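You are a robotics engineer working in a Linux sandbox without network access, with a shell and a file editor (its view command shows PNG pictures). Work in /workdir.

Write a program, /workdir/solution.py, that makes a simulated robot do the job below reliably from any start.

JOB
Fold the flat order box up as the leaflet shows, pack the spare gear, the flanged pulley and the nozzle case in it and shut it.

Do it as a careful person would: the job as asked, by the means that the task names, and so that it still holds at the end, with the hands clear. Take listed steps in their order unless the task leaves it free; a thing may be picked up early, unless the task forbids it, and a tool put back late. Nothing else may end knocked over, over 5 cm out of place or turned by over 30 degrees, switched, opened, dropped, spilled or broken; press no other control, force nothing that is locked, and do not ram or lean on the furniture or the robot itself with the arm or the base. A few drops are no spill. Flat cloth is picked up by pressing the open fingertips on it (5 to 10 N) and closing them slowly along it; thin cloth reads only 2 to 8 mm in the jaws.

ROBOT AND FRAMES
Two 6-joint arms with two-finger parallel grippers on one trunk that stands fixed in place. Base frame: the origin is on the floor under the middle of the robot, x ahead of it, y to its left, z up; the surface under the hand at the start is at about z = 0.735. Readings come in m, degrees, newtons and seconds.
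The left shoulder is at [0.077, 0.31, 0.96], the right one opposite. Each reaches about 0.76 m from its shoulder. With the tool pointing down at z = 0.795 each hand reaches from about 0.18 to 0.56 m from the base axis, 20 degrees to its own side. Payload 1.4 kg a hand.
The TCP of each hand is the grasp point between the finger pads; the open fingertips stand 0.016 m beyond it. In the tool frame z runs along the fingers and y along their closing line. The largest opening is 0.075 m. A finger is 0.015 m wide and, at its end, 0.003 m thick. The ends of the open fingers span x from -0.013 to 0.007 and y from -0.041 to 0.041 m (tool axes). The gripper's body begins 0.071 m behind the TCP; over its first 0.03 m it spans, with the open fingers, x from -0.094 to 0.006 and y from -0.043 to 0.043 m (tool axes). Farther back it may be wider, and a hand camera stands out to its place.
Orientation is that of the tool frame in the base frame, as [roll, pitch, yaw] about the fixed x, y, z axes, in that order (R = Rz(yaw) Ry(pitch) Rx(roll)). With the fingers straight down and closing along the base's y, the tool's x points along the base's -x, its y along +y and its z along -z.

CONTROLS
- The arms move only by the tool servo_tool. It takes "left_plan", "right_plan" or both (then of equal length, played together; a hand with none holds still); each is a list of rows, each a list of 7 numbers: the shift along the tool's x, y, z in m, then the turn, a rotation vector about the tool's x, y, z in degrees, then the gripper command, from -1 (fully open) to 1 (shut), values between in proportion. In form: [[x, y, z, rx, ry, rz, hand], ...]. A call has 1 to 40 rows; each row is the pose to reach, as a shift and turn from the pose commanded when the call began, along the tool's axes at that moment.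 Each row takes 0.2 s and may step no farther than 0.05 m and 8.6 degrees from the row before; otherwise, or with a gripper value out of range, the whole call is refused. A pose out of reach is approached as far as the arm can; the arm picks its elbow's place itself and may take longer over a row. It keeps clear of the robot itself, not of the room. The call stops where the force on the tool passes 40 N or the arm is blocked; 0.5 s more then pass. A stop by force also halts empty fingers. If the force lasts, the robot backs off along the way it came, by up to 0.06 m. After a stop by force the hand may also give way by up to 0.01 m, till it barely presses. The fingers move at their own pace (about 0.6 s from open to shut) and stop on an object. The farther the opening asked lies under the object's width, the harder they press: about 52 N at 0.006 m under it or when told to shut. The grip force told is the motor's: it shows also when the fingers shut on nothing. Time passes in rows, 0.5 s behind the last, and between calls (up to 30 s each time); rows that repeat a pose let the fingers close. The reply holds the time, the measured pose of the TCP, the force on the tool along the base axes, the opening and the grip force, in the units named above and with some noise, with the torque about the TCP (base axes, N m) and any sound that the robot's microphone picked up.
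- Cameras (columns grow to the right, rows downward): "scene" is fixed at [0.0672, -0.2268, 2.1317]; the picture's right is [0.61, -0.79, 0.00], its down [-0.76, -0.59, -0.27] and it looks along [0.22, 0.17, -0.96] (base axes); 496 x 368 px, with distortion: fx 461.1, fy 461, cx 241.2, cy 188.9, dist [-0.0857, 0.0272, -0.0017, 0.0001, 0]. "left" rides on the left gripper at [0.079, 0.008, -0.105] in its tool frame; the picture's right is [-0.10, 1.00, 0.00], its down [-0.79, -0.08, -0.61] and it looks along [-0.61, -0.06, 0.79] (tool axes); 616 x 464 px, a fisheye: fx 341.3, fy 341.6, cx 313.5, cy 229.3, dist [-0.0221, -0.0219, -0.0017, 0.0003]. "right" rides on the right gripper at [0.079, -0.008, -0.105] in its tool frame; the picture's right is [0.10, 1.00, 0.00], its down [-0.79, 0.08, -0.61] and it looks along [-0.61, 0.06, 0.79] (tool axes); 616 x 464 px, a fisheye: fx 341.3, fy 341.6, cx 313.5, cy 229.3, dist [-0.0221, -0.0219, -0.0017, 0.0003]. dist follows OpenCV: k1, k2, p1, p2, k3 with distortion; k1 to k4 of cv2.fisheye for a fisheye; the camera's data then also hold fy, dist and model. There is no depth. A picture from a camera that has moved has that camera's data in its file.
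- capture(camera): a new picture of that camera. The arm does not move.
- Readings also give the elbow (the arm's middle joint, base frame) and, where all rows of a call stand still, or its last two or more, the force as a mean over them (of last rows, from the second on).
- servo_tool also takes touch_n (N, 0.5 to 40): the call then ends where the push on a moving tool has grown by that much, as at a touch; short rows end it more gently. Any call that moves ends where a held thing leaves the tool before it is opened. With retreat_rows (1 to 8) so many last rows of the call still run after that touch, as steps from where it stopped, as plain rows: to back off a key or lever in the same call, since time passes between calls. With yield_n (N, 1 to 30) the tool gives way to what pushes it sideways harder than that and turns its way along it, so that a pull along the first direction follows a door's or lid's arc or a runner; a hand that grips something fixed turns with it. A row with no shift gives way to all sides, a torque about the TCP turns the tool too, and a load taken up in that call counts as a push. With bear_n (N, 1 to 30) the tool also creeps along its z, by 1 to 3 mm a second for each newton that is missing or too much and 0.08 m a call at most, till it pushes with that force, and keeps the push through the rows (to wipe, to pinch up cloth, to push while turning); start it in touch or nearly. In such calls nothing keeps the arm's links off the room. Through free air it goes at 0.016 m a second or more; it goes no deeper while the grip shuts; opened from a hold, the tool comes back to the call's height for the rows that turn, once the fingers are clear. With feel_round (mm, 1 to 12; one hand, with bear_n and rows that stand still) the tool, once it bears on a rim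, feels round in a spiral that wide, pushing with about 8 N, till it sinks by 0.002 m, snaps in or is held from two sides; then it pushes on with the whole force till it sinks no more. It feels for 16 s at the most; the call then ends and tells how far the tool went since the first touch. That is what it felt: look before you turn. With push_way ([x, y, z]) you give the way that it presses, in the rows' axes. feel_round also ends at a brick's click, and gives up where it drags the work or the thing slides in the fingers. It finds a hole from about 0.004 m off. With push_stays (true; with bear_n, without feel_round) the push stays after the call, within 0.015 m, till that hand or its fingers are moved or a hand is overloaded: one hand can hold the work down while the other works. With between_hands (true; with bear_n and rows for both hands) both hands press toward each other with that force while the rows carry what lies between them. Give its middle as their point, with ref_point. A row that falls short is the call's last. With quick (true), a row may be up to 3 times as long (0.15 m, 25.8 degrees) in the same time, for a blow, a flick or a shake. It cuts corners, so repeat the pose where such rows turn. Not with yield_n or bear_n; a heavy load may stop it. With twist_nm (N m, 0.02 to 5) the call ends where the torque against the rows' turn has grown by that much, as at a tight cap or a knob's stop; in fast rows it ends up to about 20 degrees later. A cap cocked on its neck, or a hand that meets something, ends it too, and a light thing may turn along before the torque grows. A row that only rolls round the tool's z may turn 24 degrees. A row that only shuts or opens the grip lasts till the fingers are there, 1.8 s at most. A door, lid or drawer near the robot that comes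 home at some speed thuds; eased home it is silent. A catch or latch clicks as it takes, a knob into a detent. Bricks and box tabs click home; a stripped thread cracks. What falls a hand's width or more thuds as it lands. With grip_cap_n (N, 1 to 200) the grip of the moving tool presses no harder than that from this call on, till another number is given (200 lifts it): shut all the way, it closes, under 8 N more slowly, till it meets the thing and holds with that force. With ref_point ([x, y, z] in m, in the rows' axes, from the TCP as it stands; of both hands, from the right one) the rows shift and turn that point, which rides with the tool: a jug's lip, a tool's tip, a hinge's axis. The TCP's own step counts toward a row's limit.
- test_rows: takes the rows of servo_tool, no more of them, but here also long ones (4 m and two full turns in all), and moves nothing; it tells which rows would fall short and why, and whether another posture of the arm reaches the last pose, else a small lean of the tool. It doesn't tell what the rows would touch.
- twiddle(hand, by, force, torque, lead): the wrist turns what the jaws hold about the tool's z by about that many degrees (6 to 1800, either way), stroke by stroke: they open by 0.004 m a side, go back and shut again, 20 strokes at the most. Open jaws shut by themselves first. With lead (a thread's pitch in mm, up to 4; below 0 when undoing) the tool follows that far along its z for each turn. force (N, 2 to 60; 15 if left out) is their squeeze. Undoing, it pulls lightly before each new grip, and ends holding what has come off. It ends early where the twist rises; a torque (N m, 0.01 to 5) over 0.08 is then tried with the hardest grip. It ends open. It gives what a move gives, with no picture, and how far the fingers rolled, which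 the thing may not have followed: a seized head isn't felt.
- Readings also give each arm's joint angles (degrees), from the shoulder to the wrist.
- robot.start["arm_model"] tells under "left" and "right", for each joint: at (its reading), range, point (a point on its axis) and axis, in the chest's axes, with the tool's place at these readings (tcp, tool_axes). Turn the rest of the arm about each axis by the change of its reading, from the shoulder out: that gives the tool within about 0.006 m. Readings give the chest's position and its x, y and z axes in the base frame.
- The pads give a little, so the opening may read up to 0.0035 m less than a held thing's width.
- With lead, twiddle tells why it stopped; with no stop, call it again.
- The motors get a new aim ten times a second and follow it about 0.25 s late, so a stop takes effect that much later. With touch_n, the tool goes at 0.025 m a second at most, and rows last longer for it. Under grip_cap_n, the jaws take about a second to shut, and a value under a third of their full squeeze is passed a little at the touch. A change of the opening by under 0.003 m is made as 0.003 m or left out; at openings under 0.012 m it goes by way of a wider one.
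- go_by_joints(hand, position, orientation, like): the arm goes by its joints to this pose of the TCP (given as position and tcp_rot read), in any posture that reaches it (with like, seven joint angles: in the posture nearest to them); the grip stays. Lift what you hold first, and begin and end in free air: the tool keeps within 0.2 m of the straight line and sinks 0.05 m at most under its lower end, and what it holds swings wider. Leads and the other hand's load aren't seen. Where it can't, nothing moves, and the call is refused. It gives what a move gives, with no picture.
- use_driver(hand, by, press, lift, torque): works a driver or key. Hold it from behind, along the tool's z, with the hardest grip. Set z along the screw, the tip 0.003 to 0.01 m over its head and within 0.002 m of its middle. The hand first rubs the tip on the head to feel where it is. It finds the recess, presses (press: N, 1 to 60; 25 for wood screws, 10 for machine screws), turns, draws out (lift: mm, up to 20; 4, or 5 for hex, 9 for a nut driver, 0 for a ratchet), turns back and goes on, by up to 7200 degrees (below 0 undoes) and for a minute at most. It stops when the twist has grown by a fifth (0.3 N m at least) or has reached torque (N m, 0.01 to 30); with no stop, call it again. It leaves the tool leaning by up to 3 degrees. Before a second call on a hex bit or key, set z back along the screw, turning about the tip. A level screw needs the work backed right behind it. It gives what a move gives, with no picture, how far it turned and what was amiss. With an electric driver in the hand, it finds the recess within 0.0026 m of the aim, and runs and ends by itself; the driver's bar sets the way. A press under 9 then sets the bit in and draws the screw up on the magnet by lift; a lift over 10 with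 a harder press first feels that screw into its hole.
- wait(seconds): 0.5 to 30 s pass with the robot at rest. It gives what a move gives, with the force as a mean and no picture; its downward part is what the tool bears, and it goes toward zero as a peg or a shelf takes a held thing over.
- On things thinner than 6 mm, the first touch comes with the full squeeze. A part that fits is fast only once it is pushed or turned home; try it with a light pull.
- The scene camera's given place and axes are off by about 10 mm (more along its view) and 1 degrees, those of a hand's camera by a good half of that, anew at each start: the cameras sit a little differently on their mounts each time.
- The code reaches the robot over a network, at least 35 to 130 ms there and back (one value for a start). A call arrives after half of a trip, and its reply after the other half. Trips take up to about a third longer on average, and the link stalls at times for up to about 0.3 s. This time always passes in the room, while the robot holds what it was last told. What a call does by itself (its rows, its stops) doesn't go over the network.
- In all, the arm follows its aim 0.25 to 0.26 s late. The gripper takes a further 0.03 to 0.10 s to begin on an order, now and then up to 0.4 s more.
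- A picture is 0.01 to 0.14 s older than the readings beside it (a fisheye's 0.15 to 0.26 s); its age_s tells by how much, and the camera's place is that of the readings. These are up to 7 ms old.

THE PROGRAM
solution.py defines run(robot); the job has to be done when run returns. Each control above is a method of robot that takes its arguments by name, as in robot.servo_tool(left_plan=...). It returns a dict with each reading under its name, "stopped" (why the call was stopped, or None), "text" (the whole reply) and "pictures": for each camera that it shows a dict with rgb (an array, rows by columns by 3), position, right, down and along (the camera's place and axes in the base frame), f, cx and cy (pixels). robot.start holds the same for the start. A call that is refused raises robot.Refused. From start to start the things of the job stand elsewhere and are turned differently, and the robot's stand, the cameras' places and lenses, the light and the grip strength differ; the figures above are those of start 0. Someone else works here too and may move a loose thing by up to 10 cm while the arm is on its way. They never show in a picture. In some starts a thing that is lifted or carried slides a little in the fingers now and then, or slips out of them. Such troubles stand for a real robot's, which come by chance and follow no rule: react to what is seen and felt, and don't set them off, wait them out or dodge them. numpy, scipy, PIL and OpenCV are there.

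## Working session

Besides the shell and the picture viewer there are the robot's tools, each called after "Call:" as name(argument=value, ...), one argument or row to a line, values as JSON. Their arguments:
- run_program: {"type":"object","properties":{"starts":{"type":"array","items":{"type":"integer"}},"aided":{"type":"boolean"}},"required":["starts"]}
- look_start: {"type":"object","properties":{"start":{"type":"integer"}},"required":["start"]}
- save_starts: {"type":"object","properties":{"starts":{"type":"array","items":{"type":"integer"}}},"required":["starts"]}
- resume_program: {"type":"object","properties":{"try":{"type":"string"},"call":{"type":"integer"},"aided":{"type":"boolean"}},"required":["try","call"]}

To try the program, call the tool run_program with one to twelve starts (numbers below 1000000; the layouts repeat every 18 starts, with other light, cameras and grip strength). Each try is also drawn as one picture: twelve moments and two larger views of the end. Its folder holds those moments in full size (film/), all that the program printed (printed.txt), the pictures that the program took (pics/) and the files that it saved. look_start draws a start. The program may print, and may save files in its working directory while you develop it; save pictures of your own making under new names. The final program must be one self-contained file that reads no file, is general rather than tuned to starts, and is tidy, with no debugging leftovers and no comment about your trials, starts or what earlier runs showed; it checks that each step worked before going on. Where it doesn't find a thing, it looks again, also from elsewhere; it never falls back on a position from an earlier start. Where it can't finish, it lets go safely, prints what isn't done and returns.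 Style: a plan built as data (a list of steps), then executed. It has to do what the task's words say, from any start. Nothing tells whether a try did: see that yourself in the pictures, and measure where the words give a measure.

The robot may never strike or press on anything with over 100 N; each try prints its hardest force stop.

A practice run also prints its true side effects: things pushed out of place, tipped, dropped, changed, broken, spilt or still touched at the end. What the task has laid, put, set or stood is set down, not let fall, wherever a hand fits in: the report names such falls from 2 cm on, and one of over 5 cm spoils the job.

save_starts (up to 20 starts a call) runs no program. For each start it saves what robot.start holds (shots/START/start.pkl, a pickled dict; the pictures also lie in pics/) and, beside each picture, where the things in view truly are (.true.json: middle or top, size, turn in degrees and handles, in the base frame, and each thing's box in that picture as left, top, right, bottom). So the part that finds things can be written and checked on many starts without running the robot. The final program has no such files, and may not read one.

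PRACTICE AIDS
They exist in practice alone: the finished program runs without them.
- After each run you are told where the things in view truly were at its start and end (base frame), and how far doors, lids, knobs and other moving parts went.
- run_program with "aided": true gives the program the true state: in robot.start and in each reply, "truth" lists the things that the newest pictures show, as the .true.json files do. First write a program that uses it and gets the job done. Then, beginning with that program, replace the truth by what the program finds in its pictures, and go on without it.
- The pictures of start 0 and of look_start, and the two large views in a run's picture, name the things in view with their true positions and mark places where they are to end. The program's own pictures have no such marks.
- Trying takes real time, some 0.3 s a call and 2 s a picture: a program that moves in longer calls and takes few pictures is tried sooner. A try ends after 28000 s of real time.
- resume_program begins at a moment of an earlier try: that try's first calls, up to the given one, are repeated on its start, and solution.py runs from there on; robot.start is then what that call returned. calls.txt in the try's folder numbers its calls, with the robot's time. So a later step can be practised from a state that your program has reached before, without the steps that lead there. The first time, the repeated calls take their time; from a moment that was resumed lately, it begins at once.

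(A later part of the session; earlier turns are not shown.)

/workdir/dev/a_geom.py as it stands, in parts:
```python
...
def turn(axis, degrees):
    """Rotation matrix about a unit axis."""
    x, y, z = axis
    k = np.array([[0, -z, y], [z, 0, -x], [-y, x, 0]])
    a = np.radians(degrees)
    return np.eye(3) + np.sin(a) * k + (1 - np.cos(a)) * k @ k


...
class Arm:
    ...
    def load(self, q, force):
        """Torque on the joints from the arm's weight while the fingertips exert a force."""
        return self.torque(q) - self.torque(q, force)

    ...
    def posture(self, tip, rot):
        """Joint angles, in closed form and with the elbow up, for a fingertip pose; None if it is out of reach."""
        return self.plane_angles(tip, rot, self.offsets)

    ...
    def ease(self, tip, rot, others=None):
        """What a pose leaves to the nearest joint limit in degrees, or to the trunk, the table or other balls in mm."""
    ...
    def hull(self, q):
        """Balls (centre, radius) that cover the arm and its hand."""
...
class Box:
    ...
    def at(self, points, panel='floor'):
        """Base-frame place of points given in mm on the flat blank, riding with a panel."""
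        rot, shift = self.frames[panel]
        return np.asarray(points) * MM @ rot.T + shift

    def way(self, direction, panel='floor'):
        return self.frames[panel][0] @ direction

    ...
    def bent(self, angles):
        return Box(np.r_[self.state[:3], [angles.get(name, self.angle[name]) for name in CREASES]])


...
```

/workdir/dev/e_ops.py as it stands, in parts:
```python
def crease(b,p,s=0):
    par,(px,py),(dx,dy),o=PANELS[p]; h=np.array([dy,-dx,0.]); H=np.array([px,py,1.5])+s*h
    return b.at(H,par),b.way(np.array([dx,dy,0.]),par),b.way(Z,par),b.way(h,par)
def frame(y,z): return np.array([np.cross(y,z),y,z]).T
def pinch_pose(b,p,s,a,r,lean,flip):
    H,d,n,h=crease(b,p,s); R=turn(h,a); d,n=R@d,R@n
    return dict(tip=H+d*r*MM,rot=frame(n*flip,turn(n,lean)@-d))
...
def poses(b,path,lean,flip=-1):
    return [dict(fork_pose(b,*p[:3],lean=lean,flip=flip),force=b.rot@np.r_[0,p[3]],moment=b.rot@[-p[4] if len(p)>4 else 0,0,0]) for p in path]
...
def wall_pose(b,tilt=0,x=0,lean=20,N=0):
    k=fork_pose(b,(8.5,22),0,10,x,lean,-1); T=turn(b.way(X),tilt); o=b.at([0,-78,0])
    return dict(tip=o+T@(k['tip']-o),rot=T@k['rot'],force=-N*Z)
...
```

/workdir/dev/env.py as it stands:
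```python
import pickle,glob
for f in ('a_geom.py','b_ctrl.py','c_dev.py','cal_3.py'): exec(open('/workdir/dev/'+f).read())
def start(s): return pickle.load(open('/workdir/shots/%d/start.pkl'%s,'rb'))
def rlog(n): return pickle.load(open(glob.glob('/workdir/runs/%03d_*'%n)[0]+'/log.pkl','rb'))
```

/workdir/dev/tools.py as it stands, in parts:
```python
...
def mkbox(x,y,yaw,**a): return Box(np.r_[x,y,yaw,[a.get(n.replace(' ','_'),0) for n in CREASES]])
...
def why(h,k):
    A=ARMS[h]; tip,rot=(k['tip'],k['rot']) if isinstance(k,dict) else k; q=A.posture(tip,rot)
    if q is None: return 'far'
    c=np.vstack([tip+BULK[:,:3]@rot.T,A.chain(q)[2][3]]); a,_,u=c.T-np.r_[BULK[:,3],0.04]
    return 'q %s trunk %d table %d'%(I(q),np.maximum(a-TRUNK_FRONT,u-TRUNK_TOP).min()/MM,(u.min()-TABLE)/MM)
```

```bash
cd /workdir && cat dev/tools.py dev/dry.py dev/p9.py dev/s1.py; cat dev/p10.py | head -40; ls runs | tail -5; ls runs/058*/ runs/058*/pics | head -40
```

```text
# offline design helpers
exec(open('/workdir/dev/env.py').read())
from scipy.spatial import ConvexHull
S3=start(3); ARMS={h:Arm(S3,h) for h in HANDS}
for h in HANDS: ARMS[h].errors=np.array(CAL[h])*0+ERROR_MEAN
def parts(w):
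    out={}
    for s in (1,-1):
        out['f%+d'%s]=np.array([(x,s*(w*500+y),-t) for t,x0,x1,th in ((0,-7,5,2.5),(28,-28,7,7),(63,-54,9,20),(79,-60,10,23)) for x in (x0,x1) for y in (0,th)])*MM
    out['body']=np.array([(x,y,-t) for x in (-94,10) for y in (-45,45) for t in (80,120)])*MM
    out['cam']=np.array([(x,y,-t) for x,t in ((10,125),(10,145),(66,108),(96,130),(84,150)) for y in (-24,24)])*MM
    out['wrist']=np.array([(-44+34*np.cos(a),34*np.sin(a),-t) for a in np.arange(8)*np.pi/4 for t in (120,215)])*MM
    return out
_H={}
def hulls(w):
    k=round(w,3)
    if k not in _H: _H[k]={n:(p,ConvexHull(p)) for n,p in parts(k).items()}
    return _H[k]
def panel_pts(name,step=5):
    o=np.array(PANELS[name][3],float); P=[]
    for a,b in zip(o,np.roll(o,-1,0)): P+=list(a+(b-a)*np.linspace(0,1,int(np.linalg.norm(b-a)/2.5)+2)[:,None])
    P+=[(x,y) for x in np.arange(o[:,0].min(),o[:,0].max(),step) for y in np.arange(o[:,1].min(),o[:,1].max(),step) if cv2.pointPolygonTest(o.astype(np.float32),(x,y),False)>0]
    P=np.array(P); return np.r_[np.c_[P,np.zeros(len(P))],np.c_[P,np.full(len(P),3.)]]
PP={n:panel_pts(n) for n in PANELS}
def clear(b,tip,rot,w,lim=12):
    """mm clearances under lim: {(part,panel):d}"""
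    out={}
    for n,(p,h) in hulls(w).items():
        W=p@rot.T+tip; m=W[:,0]>0.27
        if m.any() and (W[m,2].min()-TABLE)/MM<lim: out[n,'table']=(W[m,2].min()-TABLE)/MM
    if b is not None:
      for name in PANELS:
        L=(b.at(PP[name],name)-tip)@rot
        for n,(p,h) in hulls(w).items():
            m=((L>p.min(0)-lim*MM)&(L<p.max(0)+lim*MM)).all(1)
            if m.any():
                d=(L[m]@h.equations[:,:3].T+h.equations[:,3]).max(1).min()/MM
                if d<lim: out[n,name]=d
    return out
def low(tip,rot,w):
    P=parts(w); W=np.concatenate([P['body'],P['cam'],P['wrist'],P['f+1'][8:],P['f-1'][8:]])@rot.T+tip; m=W[:,0]>0.27
    return (W[m,2].min()-TABLE)/MM if m.any() else 99
def ik(h,tip,rot,q=None):
    A=ARMS[h]; W=tip+rot@[-0.044,0,-0.182]-A.points[0]; az=heading(W); Rz=turn(Z,-az); z=Rz@rot[:,2]
    pitch=np.degrees(np.arctan2(z[0],-z[2])); sg=1 if h=='right' else -1; q5=90+np.degrees(np.arcsin(z[1]))*SG5*sg
    r=np.hypot(*W[:2]); p4=np.array([r-0.074*np.sin(np.radians(pitch))-0.02,W[2]-0.041+0.074*np.cos(np.radians(pitch))]); d=np.linalg.norm(p4)
    if d>L1+L2-0.003 or d<0.08: return None
    a1=np.degrees(np.arctan2(p4[1],p4[0])+np.arccos((L1**2+d*d-L2**2)/(2*L1*d))); el=180-np.degrees(np.arccos((L1**2+L2**2-d*d)/(2*L1*L2)))
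    q=np.array([sg*az+O[0],-a1+O[1],el+O[2],(a1-el)-pitch+O[3],q5,0.]); R=A.chain(q)[1].T@rot; q[5]=np.degrees(np.arctan2(R[1,0],R[0,0]))*np.sign(A.axes[5]@A.rot[:,2]); return q
_A=ARMS['right']; _p=_A.points; L1=np.linalg.norm(_p[2]-_p[1]); L2=np.linalg.norm(_p[3]-_p[2]); O=np.zeros(4); SG5=1
_t=_A.tcp+_A.rot@TIP; O=(_A.home-ik('right',_t,_A.rot))[:4]
_q=_A.home+[0,0,0,0,20,0]; _c=_A.chain(_q); SG5=1 if abs(ik('right',_c[0]+_c[1]@TIP,_c[1])[4]-_q[4])<2 else -1
def margin(h,tip,rot):
    q=ik(h,tip,rot)
    if q is None: return -99
    A=ARMS[h]; m=min((q-A.low).min(),(A.high-q).min(),q[2]-30)
    W=tip+rot@[-0.044,0,-0.182]
    return min(m,(W[0]-0.2)/MM/3) if W[2]<0.95 else m
def spheres(h,q,w):
    tcp,rot,p,ax=ARMS[h].chain(q); tip=tcp+rot@TIP; W=tip+rot@[-0.044,0,-0.182]; S=[]
    for a,b,r,n in ((p[1],p[2],.04,6),(p[2],p[3],.04,7),(p[3],W,.038,3),(W,W+(p[4]-W)*1.4,.036,3),(W,tip+rot@[-.044,0,-.11],.036,3)):
        S+=[np.r_[a+(b-a)*t,r] for t in np.linspace(0,1,n)]
    T=[(x,y,-100,24) for x in(-74,-42,-10) for y in(-26,0,26)]+[(78,0,-128,26),(40,0,-130,20)]+[(x,s*(w*500+y),z,r) for s in(1,-1) for x,y,z,r in((-1,1,-5,7),(-8,3,-25,14),(-12,8,-55,18),(-36,8,-62,18))]
    return np.array(S+[np.r_[tip+rot@(np.array(t[:3])*MM),t[3]*MM] for t in T])
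def apart(ql,wl,qr,wr):
    a,b=spheres('left',ql,wl),spheres('right',qr,wr); return (np.linalg.norm(a[:,None,:3]-b[None,:,:3],axis=2)-a[:,None,3]-b[None,:,3]).min()/MM
def mkbox(x,y,yaw,**a): return Box(np.r_[x,y,yaw,[a.get(n.replace(' ','_'),0) for n in CREASES]])
def draw(b,tools,view=(200,30),size=420,span=0.42,centre=None):
    az,el=view; al=np.array([np.cos(np.radians(az))*np.cos(np.radians(el)),np.sin(np.radians(az))*np.cos(np.radians(el)),-np.sin(np.radians(el))]); rt=unit(np.cross(al,Z)); dn=np.cross(al,rt)
    c=b.origin+Z*0.05 if centre is None else centre; zb=np.full((size,size),9.); im=np.full((size,size,3),255,np.uint8); yy,xx=np.mgrid[:size,:size]
    def poly(P,col):
        uv=np.c_[(P-c)@rt,(P-c)@dn]*size/span+size/2; d=(P-c)@al; m=np.zeros((size,size),np.uint8); cv2.fillPoly(m,[np.round(uv).astype(np.int32)],1)
        k=np.linalg.lstsq(np.c_[uv,np.ones(len(uv))],d,rcond=None)[0]; z=np.clip(k[0]*xx+k[1]*yy+k[2],d.min(),d.max()); m=(m>0)&(z<zb); zb[m]=z[m]
        n=unit(np.cross(P[1]-P[0],P[2]-P[0])+1e-12); im[m]=np.array(col)*(0.55+0.45*abs(n@unit(np.array([.3,.5,.8]))))
    poly(np.array([[.285,-.7,TABLE-.001],[.9,-.7,TABLE-.001],[.9,.5,TABLE-.001],[.285,.5,TABLE-.001]]),(235,240,245))
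    for i,(n,p) in enumerate(PANELS.items()): poly(b.at(np.c_[p[3],np.full(len(p[3]),1.5)],n),(70+25*(i%3),150+15*(i%2),205))
    for (tip,rot,w),col in zip(tools,((200,120,120),(120,200,120),(150,150,150))):
        for n,(p,h) in hulls(w).items():
            for s in h.simplices: poly(p[s]@rot.T+tip,col)
    return im

def flap(b,p,s):
    par,(px,py),(dx,dy),o=PANELS[p]; h=np.array([dy,-dx,0.]); H=np.array([px,py,1.5])+s*h
    return b.at(H,par),b.way(np.array([dx,dy,0.]),par),b.way(Z,par),b.way(h,par)
def pinch(b,p,s,a,r,lean,flip):
    H,d,n,h=flap(b,p,s); R=turn(h,a); d,n=R@d,R@n; z=turn(n,lean)@-d; y=n*flip
    return H+d*r*MM,np.array([np.cross(y,z),y,z]).T
def rock(b,p,s,phi,lean,flip):
    H,d,n,h=flap(b,p,s); R=turn(h,phi); e,u=R@d,R@n; z=turn(e,lean)@-u; y=e*flip
    return H-d*.022+e*.035,np.array([np.cross(y,z),y,z]).T
exec(open('/workdir/dev/e_ops.py').read())
def why(h,k):
    A=ARMS[h]; tip,rot=(k['tip'],k['rot']) if isinstance(k,dict) else k; q=A.posture(tip,rot)
    if q is None: return 'far'
    c=np.vstack([tip+BULK[:,:3]@rot.T,A.chain(q)[2][3]]); a,_,u=c.T-np.r_[BULK[:,3],0.04]
    return 'q %s trunk %d table %d'%(I(q),np.maximum(a-TRUNK_FRONT,u-TRUNK_TOP).min()/MM,(u.min()-TABLE)/MM)
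import sys,pickle,json,os,numpy as np
os.makedirs('/tmp/dry',exist_ok=True); os.chdir('/tmp/dry')
N={}; exec(open('/workdir/solution.py').read(),N)
from scipy.spatial.transform import Rotation
S=int(sys.argv[1]) if len(sys.argv)>1 else 3
T={}; exec(open('/workdir/dev/tools.py').read(),T)
class Fake:
    class Refused(Exception): pass
    def __init__(s):
        s.start=pickle.load(open('/workdir/shots/%d/start.pkl'%S,'rb')); s.start['truth']=s.truth=json.load(open('/workdir/shots/%d/pics/000_right.true.json'%S))['things']
        s.r=dict(s.start); s.r['text']='time'; s.arm={h:N['Arm'](s.start,h) for h in N['HANDS']}; s.n=0; s.bad=0
        if N['RESUME']:
            st=pickle.loads(N['RESUME'])[0]; s.r.pop('truth'); s.start=s.r
            for h in st: p,R=st[h][0]['command']; s.r[h+'_position']=p; s.r[h+'_tcp_rot']=Rotation.from_matrix(R).as_euler('xyz',degrees=True); s.r[h+'_joint angles']=np.insert(st[h][0]['sent'],2,0)
    def servo_tool(s,**k):
        s.r=dict(s.r); s.n+=1; near=99
        for h in N['HANDS']:
            pl=k.get(h+'_plan')
            if not pl: continue
            p,R=N['read_pose'](s.r,h); q=np.array(s.r[h+'_joint angles'])[N['JOINTS']]
            for row in pl:
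                o='left' if h=='right' else 'right'; ap=T['apart'](*sum(([q,0.04] if x==h else [np.array(s.r[o+'_joint angles'])[N['JOINTS']],s.r[o+'_gripper_width']] for x in('left','right')),[])); near=min(near,ap)
                row=np.array(row); p2=p+R@row[:3]; R2=R@N['from_vector'](row[3:6]); q,m=s.arm[h].solve(p2,R2,q)
                if m>1e-3 or (q<s.arm[h].low).any() or (q>s.arm[h].high).any(): s.bad+=1; s.bad<4 and print('command out of reach',h,p2*1e3,q)
            s.r[h+'_position']=p2; s.r[h+'_tcp_rot']=Rotation.from_matrix(R2).as_euler('xyz',degrees=True); s.r[h+'_joint angles']=np.insert(q,2,0); s.r[h+'_gripper_width']=(1-row[6])/2*0.075
        if near<24: print('call',s.n,'apart %d'%near)
        return s.r
    def capture(s,camera): return dict(s.r,pictures=s.start['pictures'])
    def wait(s,seconds): return s.r
def drag(G,R,target,**k): G.T['flat order box']['centre'][:2]=target[:2]; G.T['flat order box']['yaw']=target[2] if len(target)>2 else 180
N['drag']=drag; N['DRY']=True
r=Fake(); N['run'](r); print('dry run: calls',r.n)
print(''.join(l for l in open('log.txt') if 'TROUBLE' in l or l.startswith('#')),end='')
def prog(G,L,R):
    G.wait(0.5); G.expect(G.box); take_wall(G,L); raise_lid(G,L,R); G.wait(0.5); G.mark('j'); G.snap('scene')
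    fold_wing(G,R,'right wing'); fold_wing(G,R,'left wing'); G.mark('k'); fold_flap(G,R); G.mark('l'); G.snap('right')
exec(open('/workdir/dev/tools.py').read())
b=mkbox(400,-158,193,right_side=90,left_side=90,front=90,top=90,inner=90,right_front_ear=90,left_front_ear=90,right_back_ear=80,left_back_ear=80,back=50)
for p in('right wing','left wing'):
  for l in (0,15,30):
    for f in(1,-1):
        k=wing_pose(b,p,157,50,l,f); k0=wing_pose(b,p,0,50,l,f)
        print(p,l,f,I(b.bent({}).local(k0['tip']-k0['rot'][:,2]*0.05,'lid')),{kk:round(v) for kk,v in clear(b.bent({p:157}),k['tip'],k['rot'],0.003,4).items() if kk[1]!=p},[round(ARMS['right'].ease(**wing_pose(b,p,a,lam,l,f))) for a,lam in((0,50),(157,50),(157,80))])
def rows_for(H,poses):
    p,A=H.command; return [np.r_[A.T@(t-R@TIP-p),to_vector(A.T@R),g].tolist() for t,R,g in poses]
def prog(G,L,R):
    rng=np.random.default_rng(1); out=[]
    for H in(L,R): H.arm.errors=ERROR_MEAN*0
    n=0
    while n<70:
        t=np.array([0.45,rng.uniform(-0.4,0.05),rng.uniform(0.74,0.86)]); rot=attitude(rng.uniform(-70,70),rng.uniform(10,70),rng.choice([-90,0,90]))
        P=[(t-X*0.012*k,rot,-1) for k in range(26)]; P=[p for p in P if (lambda q:q is not None and (q>R.arm.low+3).all() and (q<R.arm.high-3).all())(R.arm.posture(*p[:2]))]
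        if len(P)<15: continue
        n+=1
        try: r=G.robot.test_rows(right_plan=rows_for(R,P)); out.append(('body',P,r['text'] if isinstance(r,dict) else r))
        except G.robot.Refused as e: out.append(('body',P,'REF '+str(e)))
    n=0
    while n<110:
        c=np.array([rng.uniform(0.34,0.44),rng.uniform(-0.15,0.0),0.76]); u=turn(Z,rng.uniform(50,130))@X
        rl=attitude(heading(-u)+rng.uniform(-50,50),rng.uniform(0,45),rng.choice([-90,0,90,180])); rr=attitude(heading(u)+rng.uniform(-50,50),rng.uniform(0,45),rng.choice([-90,0,90,180])); gl,gr=rng.choice([-1,1],2)
        PL=[(c+u*d,rl,gl) for d in np.arange(0.16,0.0,-0.005)]; PR=[(c-u*d,rr,gr) for d in np.arange(0.16,0.0,-0.005)]
        if min(min(H.arm.ease(*P[k][:2]) for k in(0,15,31)) for H,P in((L,PL),(R,PR)))<4: continue
        n+=1
        try: r=G.robot.test_rows(left_plan=rows_for(L,PL),right_plan=rows_for(R,PR)); out.append(('arms',PL,PR,r['text'] if isinstance(r,dict) else r))
        except G.robot.Refused as e: out.append(('arms',PL,PR,'REF '+str(e)))
    pickle.dump(out,open('probe.pkl','wb')); G.say(out[0][-1]); G.say(out[1][-1]); G.say(out[-1][-1]); G.say(out[-2][-1])
054_start3
055_start3
056_start3
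057_start3
058_start3
runs/058_start3/:
calls.txt
ck_i.pkl
film
film.png
log.pkl
log.txt
pics
printed.txt
solution.py

runs/058_start3/pics:
250_left.json
250_left.png
```

```bash
cd /workdir && cat dev/kfit.py dev/cal3.py dev/fit0.py dev/tips.py; ls start0/pics; python3 -c "
import json;d=json.load(open('shots/3/pics/'+sorted(__import__('os').listdir('shots/3/pics'))[-1]));print(json.dumps(d)[:3000])"; ls shots/3/pics
```

```text
from fit0 import *
MASS=[(1,0.5,1.5),(2,0.5,1.0)]
def grav(a,q):
    p,R,P,Ax=a.fk(q,True)
    pts=[(1,(P[1]+P[2])/2,1.47),(2,(P[2]+P[3])/2,0.98),(3,P[4],0.47),(4,P[5],0.40),(5,p+R@[-0.035,0,-0.10],0.6)]
    return np.array([sum(Ax[j]@np.cross(c-P[j],[0,0,-9.81*m]) for k,c,m in pts if k>=j) for j in range(6)])
def loadrun(run,h):
    st=pickle.load(open('/workdir/shots/%s/start.pkl'%run.split('start')[-1],'rb')); a=Arm(st,h)
    sn,files,(c0,yaw)=data(run); B=rod([0,0,1],np.radians(yaw)); fits={x[1]:x for x in pickle.load(open(run+'/fits.pkl','rb'))}
    log=pickle.load(open(run+'/log.pkl','rb')); mv=[e for i,e in enumerate(log[:-1]) if log[i+1][0]=='snap']
    D=[]; qprev=None
    for e,f,m in zip(sn,files,mv):
        if e[1]!=h: continue
        r=e[2]; c=load(f); _,_,p,R,i=fits[f]
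        pm=np.array(r[h+'_position']); Rm=Rot.from_euler('xyz',r[h+'_tcp_rot'],degrees=True).as_matrix()
        Rc=Rot.from_matrix(np.array([c['right'],c['down'],c['along']]).T).as_matrix()
        c00=st['pictures'][h]; R00=Rot.from_euler('xyz',st[h+'_tcp_rot'],degrees=True).as_matrix(); mR=R00.T@Rot.from_matrix(np.array([c00['right'],c00['down'],c00['along']]).T).as_matrix(); mp=R00.T@(c00['position']-st[h+'_position']); Rm=Rc@mR.T; pm=c['position']-Rm@mp
        q,_=a.ik(pm,Rm,np.array(r[h+'_joint angles'])[IDX]); qc,_=a.ik(*m[1],q)
        if qprev is None: qprev=a.at
        if i['inl']>80: D.append(dict(q=q,qc=qc,dq=q-qprev,g=grav(a,q),mp=Rm.T@(c['position']-pm),mR=Rm.T@Rc,p=c0+B@p,R=B@R,c=c,i=i,f=f,w=r[h+'_gripper_width']))
        qprev=q
    return a,D,c0,B
if __name__=='__main__':
  for run in sorted(glob.glob('/workdir/runs/012_*')):
   for h in ('right','left'):
    a,D,c0,B=loadrun(run,h); mp=np.median([d['mp'] for d in D],0); mR=Rot.from_matrix([d['mR'] for d in D]).mean().as_matrix()
    print(run[-7:],h,len(D),mp,np.std([d['mp'] for d in D],0))
    for mode in ('off','off+flex','off+flex+lash','off+flex+lash+dir','off+flex+lash+base','off+flex+lash+gain'):
        def model(x,d):
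            q=d['q']+x[:6]
            if 'flex' in mode: q=q+x[12:18]*d['g']
            if 'lash' in mode: q=q+x[18:24]*np.tanh(d['g']/0.05)
            if 'dir' in mode: q=q-x[24:30]*np.sign(d['dq'])
            if 'gain' in mode: q=q+x[24:30]*(d['q']-[30,40,90,20,90,0])/57.3
            p,R=a.fk(q); p,R=p+R@(mp+x[6:9]*1e-3),R@mR@Rot.from_rotvec(x[9:12],degrees=True).as_matrix()
            if 'base' in mode: Q=Rot.from_rotvec(x[27:30],degrees=True).as_matrix(); p,R=Q@(p-a.pt[0])+a.pt[0]+x[24:27]*1e-3,Q@R
            return p,R
        def errs(x):
            E=[]
            for d in D:
                p,R=model(x,d); tip=d['p']+d['R']@(mR.T@([0,0,0.016]-mp)); tm=p+R@(mR.T@([0,0,0.016]-mp))
                E.append(np.r_[(tm-tip)*1e3,Rot.from_matrix(R@d['R'].T).as_rotvec(degrees=True)])
            return np.array(E)
        sig=np.r_[[3]*6,[5]*3,[1]*3,[1]*6,[1]*6,[3]*6]
        o=least_squares(lambda x:np.r_[(errs(x)*[1,1,1,4,4,4]).ravel()/0.7,x/sig],np.zeros(30),loss='soft_l1')
        print('  %-20s'%mode,'rms',errs(o.x).std(0).round(2),'off',o.x[:6].round(1),'cam',o.x[6:12].round(1)); 
        if 'flex' in mode: print(' '*22,'flex',o.x[12:18].round(2),'lash',o.x[18:24].round(2),'x',o.x[24:].round(2))
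# offline calibration of a start from its 012 run -> dev/cal_S.pkl
import sys; sys.path.insert(0,'/workdir/dev')
import kfit, glob, pickle
from a_geom import *
from scipy.optimize import least_squares
np.set_printoptions(precision=2,suppress=True,linewidth=200)
def tips(pic,arm,img):
    L=np.log(cv2.GaussianBlur(img.astype(np.float32),(0,0),0.6)+3); ch=L[...,0]-L[...,2]; out=[]
    mp,mR=arm.true_mount(ERROR_MEAN)
    for s in (1,-1):
        u=project(pic,(np.array([0.0045,s*0.0395,0])-mp)@mR).round().astype(int)
        w=cv2.resize(ch[u[1]-35:u[1]+55,u[0]-45:u[0]+45],None,fx=4,fy=4,interpolation=cv2.INTER_CUBIC)
        lo,hi=np.percentile(w,5),np.percentile(w,60); m=(w<(lo+hi)/2).astype(np.uint8)
        n,lab,st,_=cv2.connectedComponentsWithStats(m); k=1+st[1:,4].argmax(); yy,xx=np.nonzero(lab==k)
        top=yy.min(); sel=yy<top+8
        out.append([(xx[sel].mean()+.5)/4-.5+u[0]-45,(top+1)/4-.5+u[1]-35])
    return np.array(out)
for run in sorted(glob.glob('/workdir/runs/012_*')):
    S=run.split('start')[-1]; st=pickle.load(open('/workdir/shots/%s/start.pkl'%S,'rb')); cal={}
    for h in HANDS:
        a0,D,c0,B=kfit.loadrun(run,h); arm=Arm(st,h); pic=st['pictures'][h]
        U=np.array([tips(pic,arm,d['c']['rgb']) for d in D if d['w']>0.07]); u=np.median(U,0)
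        for d in D:
            p,R=lens_pose(d['c']); Rm=R@arm.mount[1].T; d['q']=arm.solve(p-Rm@arm.mount[0],Rm,d['q'])[0]; d['g']=arm.torque(d['q'])
        def errs(e):
            mp,mR=arm.true_mount(e); E=[]
            for d in D:
                t,R=arm.true_pose(d['q'],e,d['g']); Rt=d['R']@mR.T
                E.append(np.r_[(t-(d['p']-Rt@mp))*1e3,to_vector(R@Rt.T)])
            return np.array(E)
        def tres(e):
            mp,mR=arm.true_mount(e); return (project(pic,(np.array([[0.0045,0.0395,0],[0.0045,-0.0395,0]])-mp)@mR)-u).ravel()
        for wt in (0,2):
            o=least_squares(lambda e:np.r_[(errs(e)*[1,1,1,3,3,3]).ravel(),(e-ERROR_MEAN)/ERROR_SPREAD,tres(e)*wt],ERROR_MEAN,loss='soft_l1')
            print(S,h,wt,errs(o.x).std(0),'zero',o.x[ZERO],'lens',o.x[LENS_SHIFT],o.x[LENS_TURN],tres(o.x),np.median(np.abs(U-u),0).ravel() if wt else '')
        cal[h]=o.x
    pickle.dump(cal,open('/workdir/dev/cal_%s.pkl'%S,'wb'))
import sys,glob; sys.path.insert(0,'/workdir/dev')
from cam import *
from kin import *
from scipy.optimize import least_squares
from scipy.ndimage import gaussian_filter1d
np.set_printoptions(precision=4,suppress=True,linewidth=200)
def mir(L): return L+[[(-x,y) for x,y in l][::-1] for l in L]
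CREASE=[[(-.088,y),(.088,y)] for y in (-.0765,.0765,.1245)]+[[(-.08,.2665),(.08,.2665)]]+mir([[(.0915,-.07),(.0915,.07)],[(.098,-.073),(.136,-.073)],[(.098,.0735),(.136,.0735)],[(.087,.135),(.087,.255)]])
OUT=[[(-.032,-.1777),(.032,-.1777)],[(.068,.305),(-.068,.305)]]+mir([[(.036,-.1815),(.066,-.1815)],[(.07,-.1777),(.085,-.1777)],[(.0867,-.175),(.089,-.137)],[(.097,-.1324),(.128,-.1324),(.1382,-.113),(.1382,-.075)],[(.1394,-.072),(.1394,.072)],[(.1373,.076),(.1373,.110),(.1265,.1295),(.105,.1295)],[(.107,.144),(.117,.159),(.1256,.175),(.1256,.244),(.089,.2578)],[(.0805,.268),(.0705,.303)]])
def samples(L,step):
    P=[];T=[]
    for l in L:
        for a,b in zip(l[:-1],l[1:]):
            a,b=np.array(a),np.array(b); d=np.linalg.norm(b-a); n=max(1,int(round(d/step)))
            for k in range(n): P.append(a+(b-a)*(k+.5)/n); T.append((b-a)/d)
    P=np.array(P);T=np.array(T)
    return np.c_[P,np.full(len(P),.003)],np.c_[T,0*T[:,0]],np.c_[T[:,1],-T[:,0],0*T[:,0]]
def feats(c):
    L=np.log(cv2.GaussianBlur(c['rgb'].astype(np.float32),(0,0),0.7)+3)
    ch=L[...,0]-L[...,2]; g=L.mean(-1)
    ref=np.percentile(ch[ch>0.3],50) if (ch>0.3).any() else 1
    ok=cv2.erode(((ch>0.45*ref)&(L[...,1]-L[...,2]>0.12)).astype(np.uint8),np.ones((3,3)))
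    return np.dstack([ch,g,ok]).astype(np.float32)
def withpose(c,p,R):
    d=dict(c); d['position']=p; d['right'],d['down'],d['along']=R.T; return d
def match(c,F,P,T,N,kind,rng,half=0.004):
    st=max(rng/24,0.0004); s=np.arange(-rng-0.005,rng+0.005+1e-9,st); t=np.linspace(-half,half,5)
    Q=P[:,None,None]+s[None,:,None,None]*N[:,None,None]+t[None,None,:,None]*T[:,None,None]
    uv=project(c,Q).astype(np.float32).reshape(len(P),-1,2)
    V=cv2.remap(F,uv[...,0],uv[...,1],cv2.INTER_LINEAR).reshape(len(P),len(s),5,3)
    ok=V[...,2].min(2)>0.99; V=V.mean(2)
    if kind=='out': r=gaussian_filter1d(V[...,0],max(0.001/st,1),1,order=1)*max(0.001/st,1)*2.5; thr=0.04
    else: r=gaussian_filter1d(V[...,1],0.0015/st,1,order=2)*(0.0015/st)**2*3; thr=0.025
    k=int(0.003/st)+1; ok=cv2.erode(ok.astype(np.uint8),np.ones((1,2*k+1)))>0
    r=r*ok; w=(np.abs(s)<=rng)*np.exp(-0.5*(s/rng)**2)
    i=np.clip((r*w).argmax(1),1,len(s)-2); a=np.arange(len(P)); r0,r1,r2=r[a,i-1],r[a,i],r[a,i+1]
    good=(r1>thr)&(r1>=r0)&(r1>=r2)&(r0>0)&(r2>0)
    off=s[i]+st*0.5*(r0-r2)/np.minimum(r0-2*r1+r2,-1e-9)
    return good,off,ok[:,len(s)//2]
def fit(c,F,p,R,ranges=(0.03,0.02,0.012,0.007,0.004,0.003),model=None,prior=(0.02,0.08)):
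    S=model or [('out',samples(OUT,0.008)),('cr',samples(CREASE,0.008))]
    p0,R0=p,R
    for rng in ranges:
        cc=withpose(c,p,R); A=[];U=[];Nn=[];vis=0
        for kind,(P,T,N) in S:
            if kind=='cr' and rng>0.025: continue
            g,off,v=match(cc,F,P,T,N,kind,rng); vis+=v.sum()
            Q=P[g]+N[g]*off[g,None]; u=project(cc,Q); t=project(cc,Q+T[g]*1e-4)-u; t/=np.linalg.norm(t,axis=1)[:,None]
            A.append(P[g]);U.append(u);Nn.append(np.c_[t[:,1],-t[:,0]])
        A,U,Nn=map(np.vstack,(A,U,Nn))
        def res(x):
            RR=Rot.from_rotvec(x[3:]).as_matrix()@R
            return np.r_[((project(withpose(c,p+x[:3],RR),A)-U)*Nn).sum(1),(p+x[:3]-p0)/prior[0]*sc,Rot.from_matrix(RR@R0.T).as_rotvec()/prior[1]*sc]
        sc=max(0.7,rng*300)
        o=least_squares(res,np.zeros(6),loss='cauchy',f_scale=sc,x_scale=[.01]*3+[.03]*3)
        p,R=p+o.x[:3],Rot.from_rotvec(o.x[3:]).as_matrix()@R
    r=o.fun[:-6]
    return p,R,dict(n=len(r),vis=vis,inl=int((np.abs(r)<1.5).sum()),med=float(np.median(np.abs(r))) if len(r) else 9,A=A,U=U,N=Nn,H=o.jac.T@o.jac)
def boxpose(T):
    T={t['name'][15:]:t for t in T if t['name'].startswith('flat order box')}
    loc={'':(0,0),'right side':(.1155,0),'left side':(-.1155,0),'front wall':(0,-.1005),'back wall':(0,.1005),'lid':(0,.1953),'inner wall':(0,-.1548),'lid flap':(0,.2866),'wall top':(0,-.1278)}
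    A=np.array([v for k,v in loc.items() if k in T]);B=np.array([T[k]['centre'][:2] for k in loc if k in T])
    a=A@[1,1j];b=B@[1,1j]; r=((b-b.mean())*np.conj(a-a.mean())).sum(); r/=abs(r); c=b.mean()-r*a.mean()
    return np.array([c.real,c.imag,0.735]),np.degrees(np.angle(r))
def data(run):
    log=pickle.load(open(run+'/log.pkl','rb')); files=[x for x in sorted(glob.glob(run+'/pics/*.png')) if '/000_' not in x]
    sn=[e for e in log if e[0]=='snap']; assert len(sn)==len(files)
    T={}
    for e in sn:
        for t in e[3]['truth']: T[t['name']]=t
    return sn,files,boxpose(T.values())
if __name__=='__main__':
  for run in sorted(glob.glob('/workdir/runs/012_*')):
    sn,files,(c0,yaw)=data(run); B=rod([0,0,1],np.radians(yaw)); out=[]; print(run,c0,yaw)
    for e,f in zip(sn,files):
        if e[1]=='scene': continue
        c=load(f); F=feats(c); Rc=Rot.from_matrix(np.array([c['right'],c['down'],c['along']]).T).as_matrix()
        pn,Rn=B.T@(c['position']-c0),B.T@Rc
        p,R,i=fit(c,F,pn,Rn)
        out.append((e[1],f,p,R,i))
        print(e[1][0],f[-13:-10],i['vis'],i['n'],i['inl'],'%.2f'%i['med'],np.round(Rn.T@(p-pn)*1e3,1),np.round(Rot.from_matrix(Rn.T@R).as_rotvec(degrees=True),1))
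    pickle.dump(out,open(run+'/fits.pkl','wb'))
from fit0 import *
def rays(c,uv):
    x=(uv[...,0]-c['cx'])/c['f']; y=(uv[...,1]-c['cy'])/c['fy']; td=np.hypot(x,y)+1e-12; t=td.copy(); k=c['dist']
    for _ in range(8): t2=t*t; t=td/(1+t2*(k[0]+t2*(k[1]+t2*(k[2]+t2*k[3]))))
    return np.stack([x/td*np.sin(t),y/td*np.sin(t),np.cos(t)],-1)
def toolcam(st,h):
    c=st['pictures'][h]; R0=Rot.from_euler('xyz',st[h+'_tcp_rot'],degrees=True).as_matrix()
    return withpose(c,R0.T@(c['position']-st[h+'_position']),R0.T@Rot.from_matrix(np.array([c['right'],c['down'],c['along']]).T).as_matrix())
if __name__=='__main__':
  rows=[]
  for h in ('right','left'):
    ims=[]
    for s in range(18):
        st=pickle.load(open('/workdir/shots/%d/start.pkl'%s,'rb')); c=toolcam(st,h)
        if s<4: print(h,s,c['position'],c['along'],c['f'],c['cx'],c['cy'])
        uv=project(c,np.array([[0.007,.0375,.016],[0.007,.041,.016],[-.008,.0375,.016],[0,.0375,0]]))
        u0=np.round(uv[0]).astype(int)-[30,25]; im=cv2.resize(c['rgb'][u0[1]:u0[1]+70,u0[0]:u0[0]+60,::-1],None,fx=2.5,fy=2.5,interpolation=cv2.INTER_CUBIC)
        im=np.clip(im*1.4,0,255).astype(np.uint8)
        for p,col in zip(uv,[(0,0,255),(0,0,255),(0,255,0),(255,0,0)]): cv2.circle(im,tuple(np.round((p-u0+.5)*2.5).astype(int).tolist()),2,col,-1)
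        ims.append(im)
    rows+=[np.hstack(ims[:9]),np.hstack(ims[9:])]
  cv2.imwrite('/workdir/m0.png',np.vstack(rows))
000_left.json
000_left.png
000_right.json
000_right.png
000_scene.json
000_scene.png
{"time_s": 0.0, "things": [{"name": "flat order box", "centre": [0.489, -0.182, 0.736], "size": [0.183, 0.153, 0.003], "yaw": 177.0, "tilt": 0, "foot_top_z": [0.735, 0.738], "box": [203, 193, 296, 252]}, {"name": "spare gear", "centre": [0.403, 0.12, 0.754], "size": [0.043, 0.043, 0.016], "yaw": -78.0, "tilt": 0, "foot_top_z": [0.746, 0.762], "box": [167, 158, 183, 170]}, {"name": "flat order box inside", "top": [0.489, -0.184, 0.738], "size": [0.156, 0.116], "yaw": 177.0}, {"name": "flanged pulley", "centre": [0.484, 0.138, 0.754], "size": [0.044, 0.044, 0.017], "yaw": -78.0, "tilt": 0, "foot_top_z": [0.746, 0.763], "box": [190, 148, 205, 160]}, {"name": "nozzle case", "centre": [0.565, 0.156, 0.754], "size": [0.06, 0.038, 0.017], "yaw": -74.0, "tilt": 0, "foot_top_z": [0.746, 0.763], "box": [209, 137, 230, 153]}, {"name": "flat order box right side", "centre": [0.373, -0.176, 0.736], "moves": "turns", "axis": [0.05, 1.0, 0.0], "pivot": [0.397, -0.177, 0.736], "now": 0.0, "shut_open": [90.0, 0.0], "box": [186, 212, 227, 258]}, {"name": "flat order box right front ear", "centre": [0.379, -0.074, 0.736], "handles": [[0.385, -0.051, 0.736]], "moves": "turns", "axis": [1.0, -0.05, 0.0], "pivot": [0.377, -0.103, 0.736], "now": -0.0, "shut_open": [90.0, 0.0], "box": [183, 199, 203, 217]}, {"name": "flat order box right back ear", "centre": [0.368, -0.276, 0.736], "handles": [[0.371, -0.297, 0.736]], "moves": "turns", "axis": [-1.0, 0.05, 0.0], "pivot": [0.369, -0.249, 0.736], "now": 0.0, "shut_open": [90.0, 0.0], "box": [208, 251, 234, 273]}, {"name": "flat order box front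 wall", "centre": [0.494, -0.082, 0.736], "moves": "turns", "axis": [1.0, -0.05, 0.0], "pivot": [0.493, -0.106, 0.736], "now": -0.0, "shut_open": [90.0, 0.0], "box": [197, 184, 267, 211]}, {"name": "flat order box wall top", "centre": [0.496, -0.054, 0.736], "moves": "turns", "axis": [1.0, -0.05, 0.0], "pivot": [0.496, -0.058, 0.736], "now": -0.0, "shut_open": [90.0, 0.0], "box": [198, 183, 258, 200]}, {"name": "flat order box inner wall", "centre": [0.497, -0.028, 0.736], "handles": [[0.498, -0.012, 0.736]], "moves": "turns", "axis": [1.0, -0.05, 0.0], "pivot": [0.496, -0.051, 0.736], "now": 0.0, "shut_open": [90.0, 0.0], "box": [194, 174, 258, 199]}, {"name": "flat order box back wall", "centre": [0.483, -0.283, 0.736], "moves": "turns", "axis": [-1.0, 0.05, 0.0], "pivot": [0.485, -0.259, 0.736], "now": -0.0, "shut_open": [90.0, 0.0], "box": [227, 228, 307, 267]}, {"name": "flat order box right lid wing", "centre": [0.373, -0.376, 0.736], "handles": [[0.358, -0.386, 0.736]], "moves": "turns", "axis": [0.05, 1.0, 0.0], "pivot": [0.391, -0.374, 0.736], "now": 0.0, "shut_open": [90.0, 0.0], "box": [229, 268, 265, 316]}, {"name": "flat order box lid", "centre": [0.478, -0.378, 0.736], "moves": "turns", "axis": [-1.0, 0.05, 0.0], "pivot": [0.482, -0.307, 0.736], "now": 0.0, "shut_open": [90.0, 0.0], "box": [237, 242, 342, 318]}, {"name": "flat order box left side", "centre": [0.604, -0.
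000_left.json
000_left.png
000_left.true.json
000_right.json
000_right.png
000_right.true.json
000_scene.json
000_scene.png
000_scene.true.json
```

View /workdir/runs/058_start3/film.png

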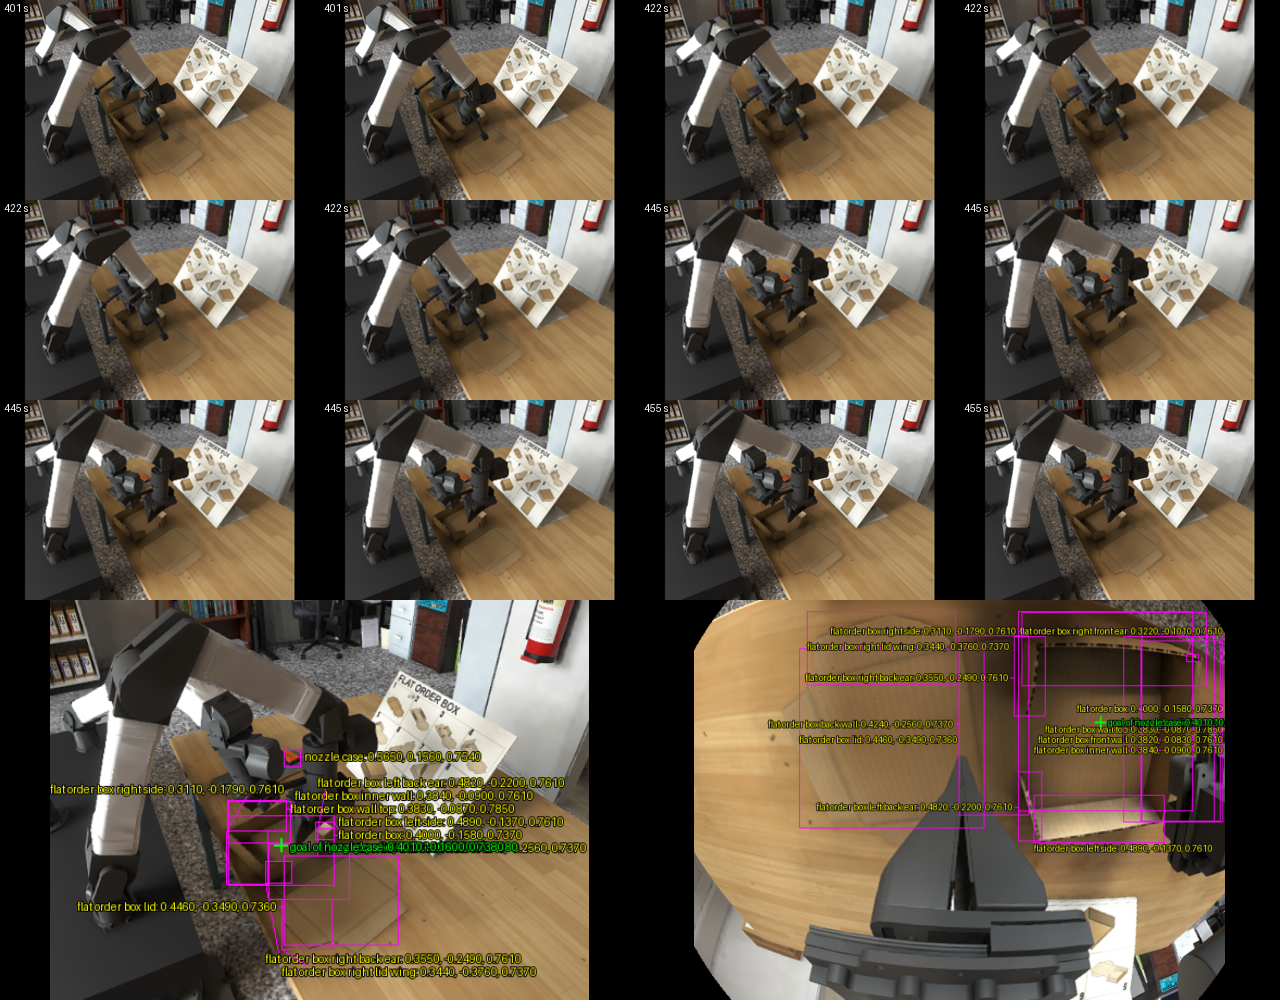

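```bash
cd /workdir && cat >> dev/e_ops.py <<'E'
def tipped(b,tilt,k):
    T=turn(b.way(X),tilt); o=b.at([0,-78,0]); return dict(k,tip=o+T@(k['tip']-o),rot=T@k['rot'])
def flap_pose(b,back,lid,flap,s,lean,flip,tilt=0,r=20):
    return tipped(b,tilt,pinch_pose(b.bent({'back':back,'lid':lid}),'flap',s,flap,r,lean,flip))
def backed(k,d): return dict(k,tip=k['tip']-k['rot'][:,2]*d)
def wing_pose(b,p,a,lean,flip,r=28):
    H,d,n,h=crease(b,p,0); up=np.sign(h@b.way(Y,'lid'))
    k=pinch_pose(b,p,34*up,a,r,0,flip); y=k['rot'][:,1]; return dict(tip=k['tip'],rot=frame(y,turn(y*flip,lean*up)@(-h*up)))
E
cat > dev/s1.py <<'E'
exec(open('/workdir/dev/tools.py').read())
L,R=ARMS['left'],ARMS['right']
def best(A,opts,poses,O=None):
    return max((round(min(A.ease(k['tip'],k['rot'],k.get('others',O)) for k in poses(*o))),o) for o in opts)
for x,y,yaw in [(400,-158,193),(400,-120,180),(400,-100,170),(410,-120,160),(420,-130,150),(390,-100,190),(440,-120,160)]:
    b=mkbox(x,y,yaw,right_side=90,left_side=90,front=90,top=90,inner=90,right_front_ear=90,left_front_ear=90,right_back_ear=80,left_back_ear=80)
    w=best(L,product((20,35),(-30,0,30)),lambda l,xx:[wall_pose(b,t,xx,l) for t in(0,25)]); k=wall_pose(b,0,0,30); O=L.hull(L.posture(k['tip'],k['rot']))
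    r=best(R,product((0,50),(-45,-30,-15,0,15,30,45),(1,-1)),lambda *o:[backed(flap_pose(b,0,0,10,*o,tilt=25),0.045),flap_pose(b,0,0,10,*o,tilt=25),flap_pose(b,60,0,0,*o),flap_pose(b,92,0,0,*o),flap_pose(b,85,72,-15,*o),flap_pose(b,50,38,0,*o)],O)
    c=b.bent({'back':50,'lid':38})
    ww=[best(R,product((0,15,30),(1,-1)),lambda *o:[backed(wing_pose(c,p,0,*o),0.04)]+[wing_pose(c,p,a,*o) for a in(0,80,158)],O) for p in('right wing','left wing')]
    f=best(R,product((-40,0,40),(-30,-15,0,15,30),(1,-1),(0,15)),lambda s,l,f,e:[backed(flap_pose(b,50,38,0,s,l,f),0.04),flap_pose(b,10+e,15,120,s,l,f),flap_pose(b,40,25,68,s,l,f),backed(flap_pose(b,40,25,68,s,l,f),0.04)],O)
    print((x,y,yaw),'wall',w,'raise',r,'wings',ww,'flap',f)
E
python3 dev/s1.py
```

```text
(400, -158, 193) wall (47, (35, 0)) raise (-35, (50, -45, 1)) wings [(-27, (0, 1)), (-55, (0, -1))] flap (20, (-40, -15, 1, 0))
(400, -120, 180) wall (61, (35, -30)) raise (-53, (50, -45, 1)) wings [(-37, (15, -1)), (-53, (0, -1))] flap (19, (-40, -30, 1, 0))
(400, -100, 170) wall (63, (35, -30)) raise (-43, (50, -30, -1)) wings [(-18, (0, -1)), (-13, (0, 1))] flap (23, (-40, -30, 1, 0))
(410, -120, 160) wall (67, (35, 0)) raise (-35, (50, -30, -1)) wings [(-4, (0, -1)), (-5, (0, 1))] flap (12, (-40, -30, 1, 0))
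(420, -130, 150) wall (71, (35, 30)) raise (-99, (50, 45, 1)) wings [(10, (0, -1)), (4, (0, 1))] flap (3, (0, -30, -1, 15))
(390, -100, 190) wall (52, (35, -30)) raise (-35, (50, -45, 1)) wings [(-44, (0, 1)), (-59, (0, -1))] flap (21, (-40, -15, 1, 0))
(440, -120, 160) wall (66, (35, 30)) raise (-99, (50, 45, 1)) wings [(-9, (0, -1)), (-36, (0, -1))] flap (14, (-40, -30, 1, 0))
```

```bash
cd /workdir && cat > dev/s1.py <<'E'
exec(open('/workdir/dev/tools.py').read())
L,R=ARMS['left'],ARMS['right']
print(R.low,R.high)
def best(A,opts,poses,O=None):
    r=max((round(min(A.ease(k['tip'],k['rot'],k.get('others',O)) for k in poses(*o))),o) for o in opts)
    return r,[round(A.ease(k['tip'],k['rot'],O)) for k in poses(*r[1])]
for x,y,yaw in [(400,-158,193),(400,-100,170),(410,-120,160),(390,-100,190),(380,-100,210)]:
  b=mkbox(x,y,yaw,right_side=90,left_side=90,front=90,top=90,inner=90,right_front_ear=90,left_front_ear=90,right_back_ear=80,left_back_ear=80)
  for T in (25,35,45):
    w=best(L,product((20,35),(0,)),lambda l,xx:[wall_pose(b,t,xx,l) for t in(0,T)]); k=wall_pose(b,0,0,30); O=L.hull(L.posture(k['tip'],k['rot']))
    r=best(R,product((0,50),(-45,-30,-15,0,15,30,45),(1,-1)),lambda *o:[backed(flap_pose(b,0,0,15,*o,tilt=T),0.04),flap_pose(b,0,0,15,*o,tilt=T),flap_pose(b,60,0,0,*o),flap_pose(b,92,0,0,*o),flap_pose(b,85,72,-15,*o),flap_pose(b,50,38,0,*o)],O)
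    print((x,y,yaw),T,'wall',w[0][0],'raise',r,why('right',backed(flap_pose(b,0,0,15,*r[0][1],tilt=T),0.04)))
E
python3 dev/s1.py
```

```text
[-148.  -88.    2.  -88.    2. -118.] [173. 118. 175.  88. 178. 118.]
(400, -158, 193) 25 wall 47 raise ((-35, (50, -45, 1)), [18, 25, 40, 31, -35, 37]) q -47,33,92,70,28,-48 trunk 53 table 172
(400, -158, 193) 35 wall 44 raise ((-35, (50, -45, 1)), [25, 32, 40, 31, -35, 37]) q -43,14,101,63,33,-37 trunk 69 table 234
(400, -158, 193) 45 wall 39 raise ((-35, (50, -45, 1)), [30, 41, 40, 31, -35, 37]) q -35,-4,106,58,40,-26 trunk 123 table 288
(400, -100, 170) 25 wall 56 raise ((-43, (50, -30, -1)), [-16, -36, -43, -8, -34, -17]) q -61,-9,148,60,36,134 trunk 6 table 171
(400, -100, 170) 35 wall 56 raise ((-48, (50, -45, 1)), [30, 25, 18, 47, -48, 36]) q -43,-38,145,41,40,0 trunk 69 table 234
(400, -100, 170) 45 wall 55 raise ((-35, (50, -45, -1)), [-29, -27, -29, -6, -35, -14]) q 7,-69,150,47,82,-147 trunk 101 table 266
(410, -120, 160) 25 wall 67 raise ((-41, (50, -30, -1)), [-12, -41, -25, 3, -34, -2]) q -73,-20,156,66,37,130 trunk 6 table 171
(410, -120, 160) 35 wall 64 raise ((-43, (50, -45, -1)), [-43, -25, -11, 8, -35, 3]) q -35,-87,162,59,51,-161 trunk 44 table 209
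(410, -120, 160) 45 wall 59 raise ((-34, (50, -30, -1)), [-26, -23, -25, 3, -34, -2]) q 3,-58,138,60,79,-144 trunk 135 table 300
(390, -100, 190) 25 wall 52 raise ((-35, (50, -45, 1)), [25, 25, 37, 35, -35, 35]) q -44,17,116,50,27,-34 trunk 26 table 172
(390, -100, 190) 35 wall 47 raise ((-35, (50, -45, 1)), [32, 35, 37, 35, -35, 35]) q -37,-3,121,47,34,-22 trunk 69 table 234
(390, -100, 190) 45 wall 41 raise ((-35, (50, -45, 1)), [40, 48, 37, 35, -35, 35]) q -25,-19,120,48,46,-9 trunk 123 table 288
(380, -100, 210) 25 wall 22 raise ((-35, (50, -45, 1)), [8, 22, 39, 25, -35, 43]) q -32,45,72,80,29,-51 trunk 138 table 172
(380, -100, 210) 35 wall 13 raise ((-35, (50, -45, 1)), [18, 31, 39, 25, -35, 43]) q -28,25,86,70,33,-42 trunk 118 table 234
(380, -100, 210) 45 wall 5 raise ((-35, (50, -45, 1)), [24, 36, 39, 25, -35, 43]) q -22,7,94,64,39,-32 trunk 123 table 288
```

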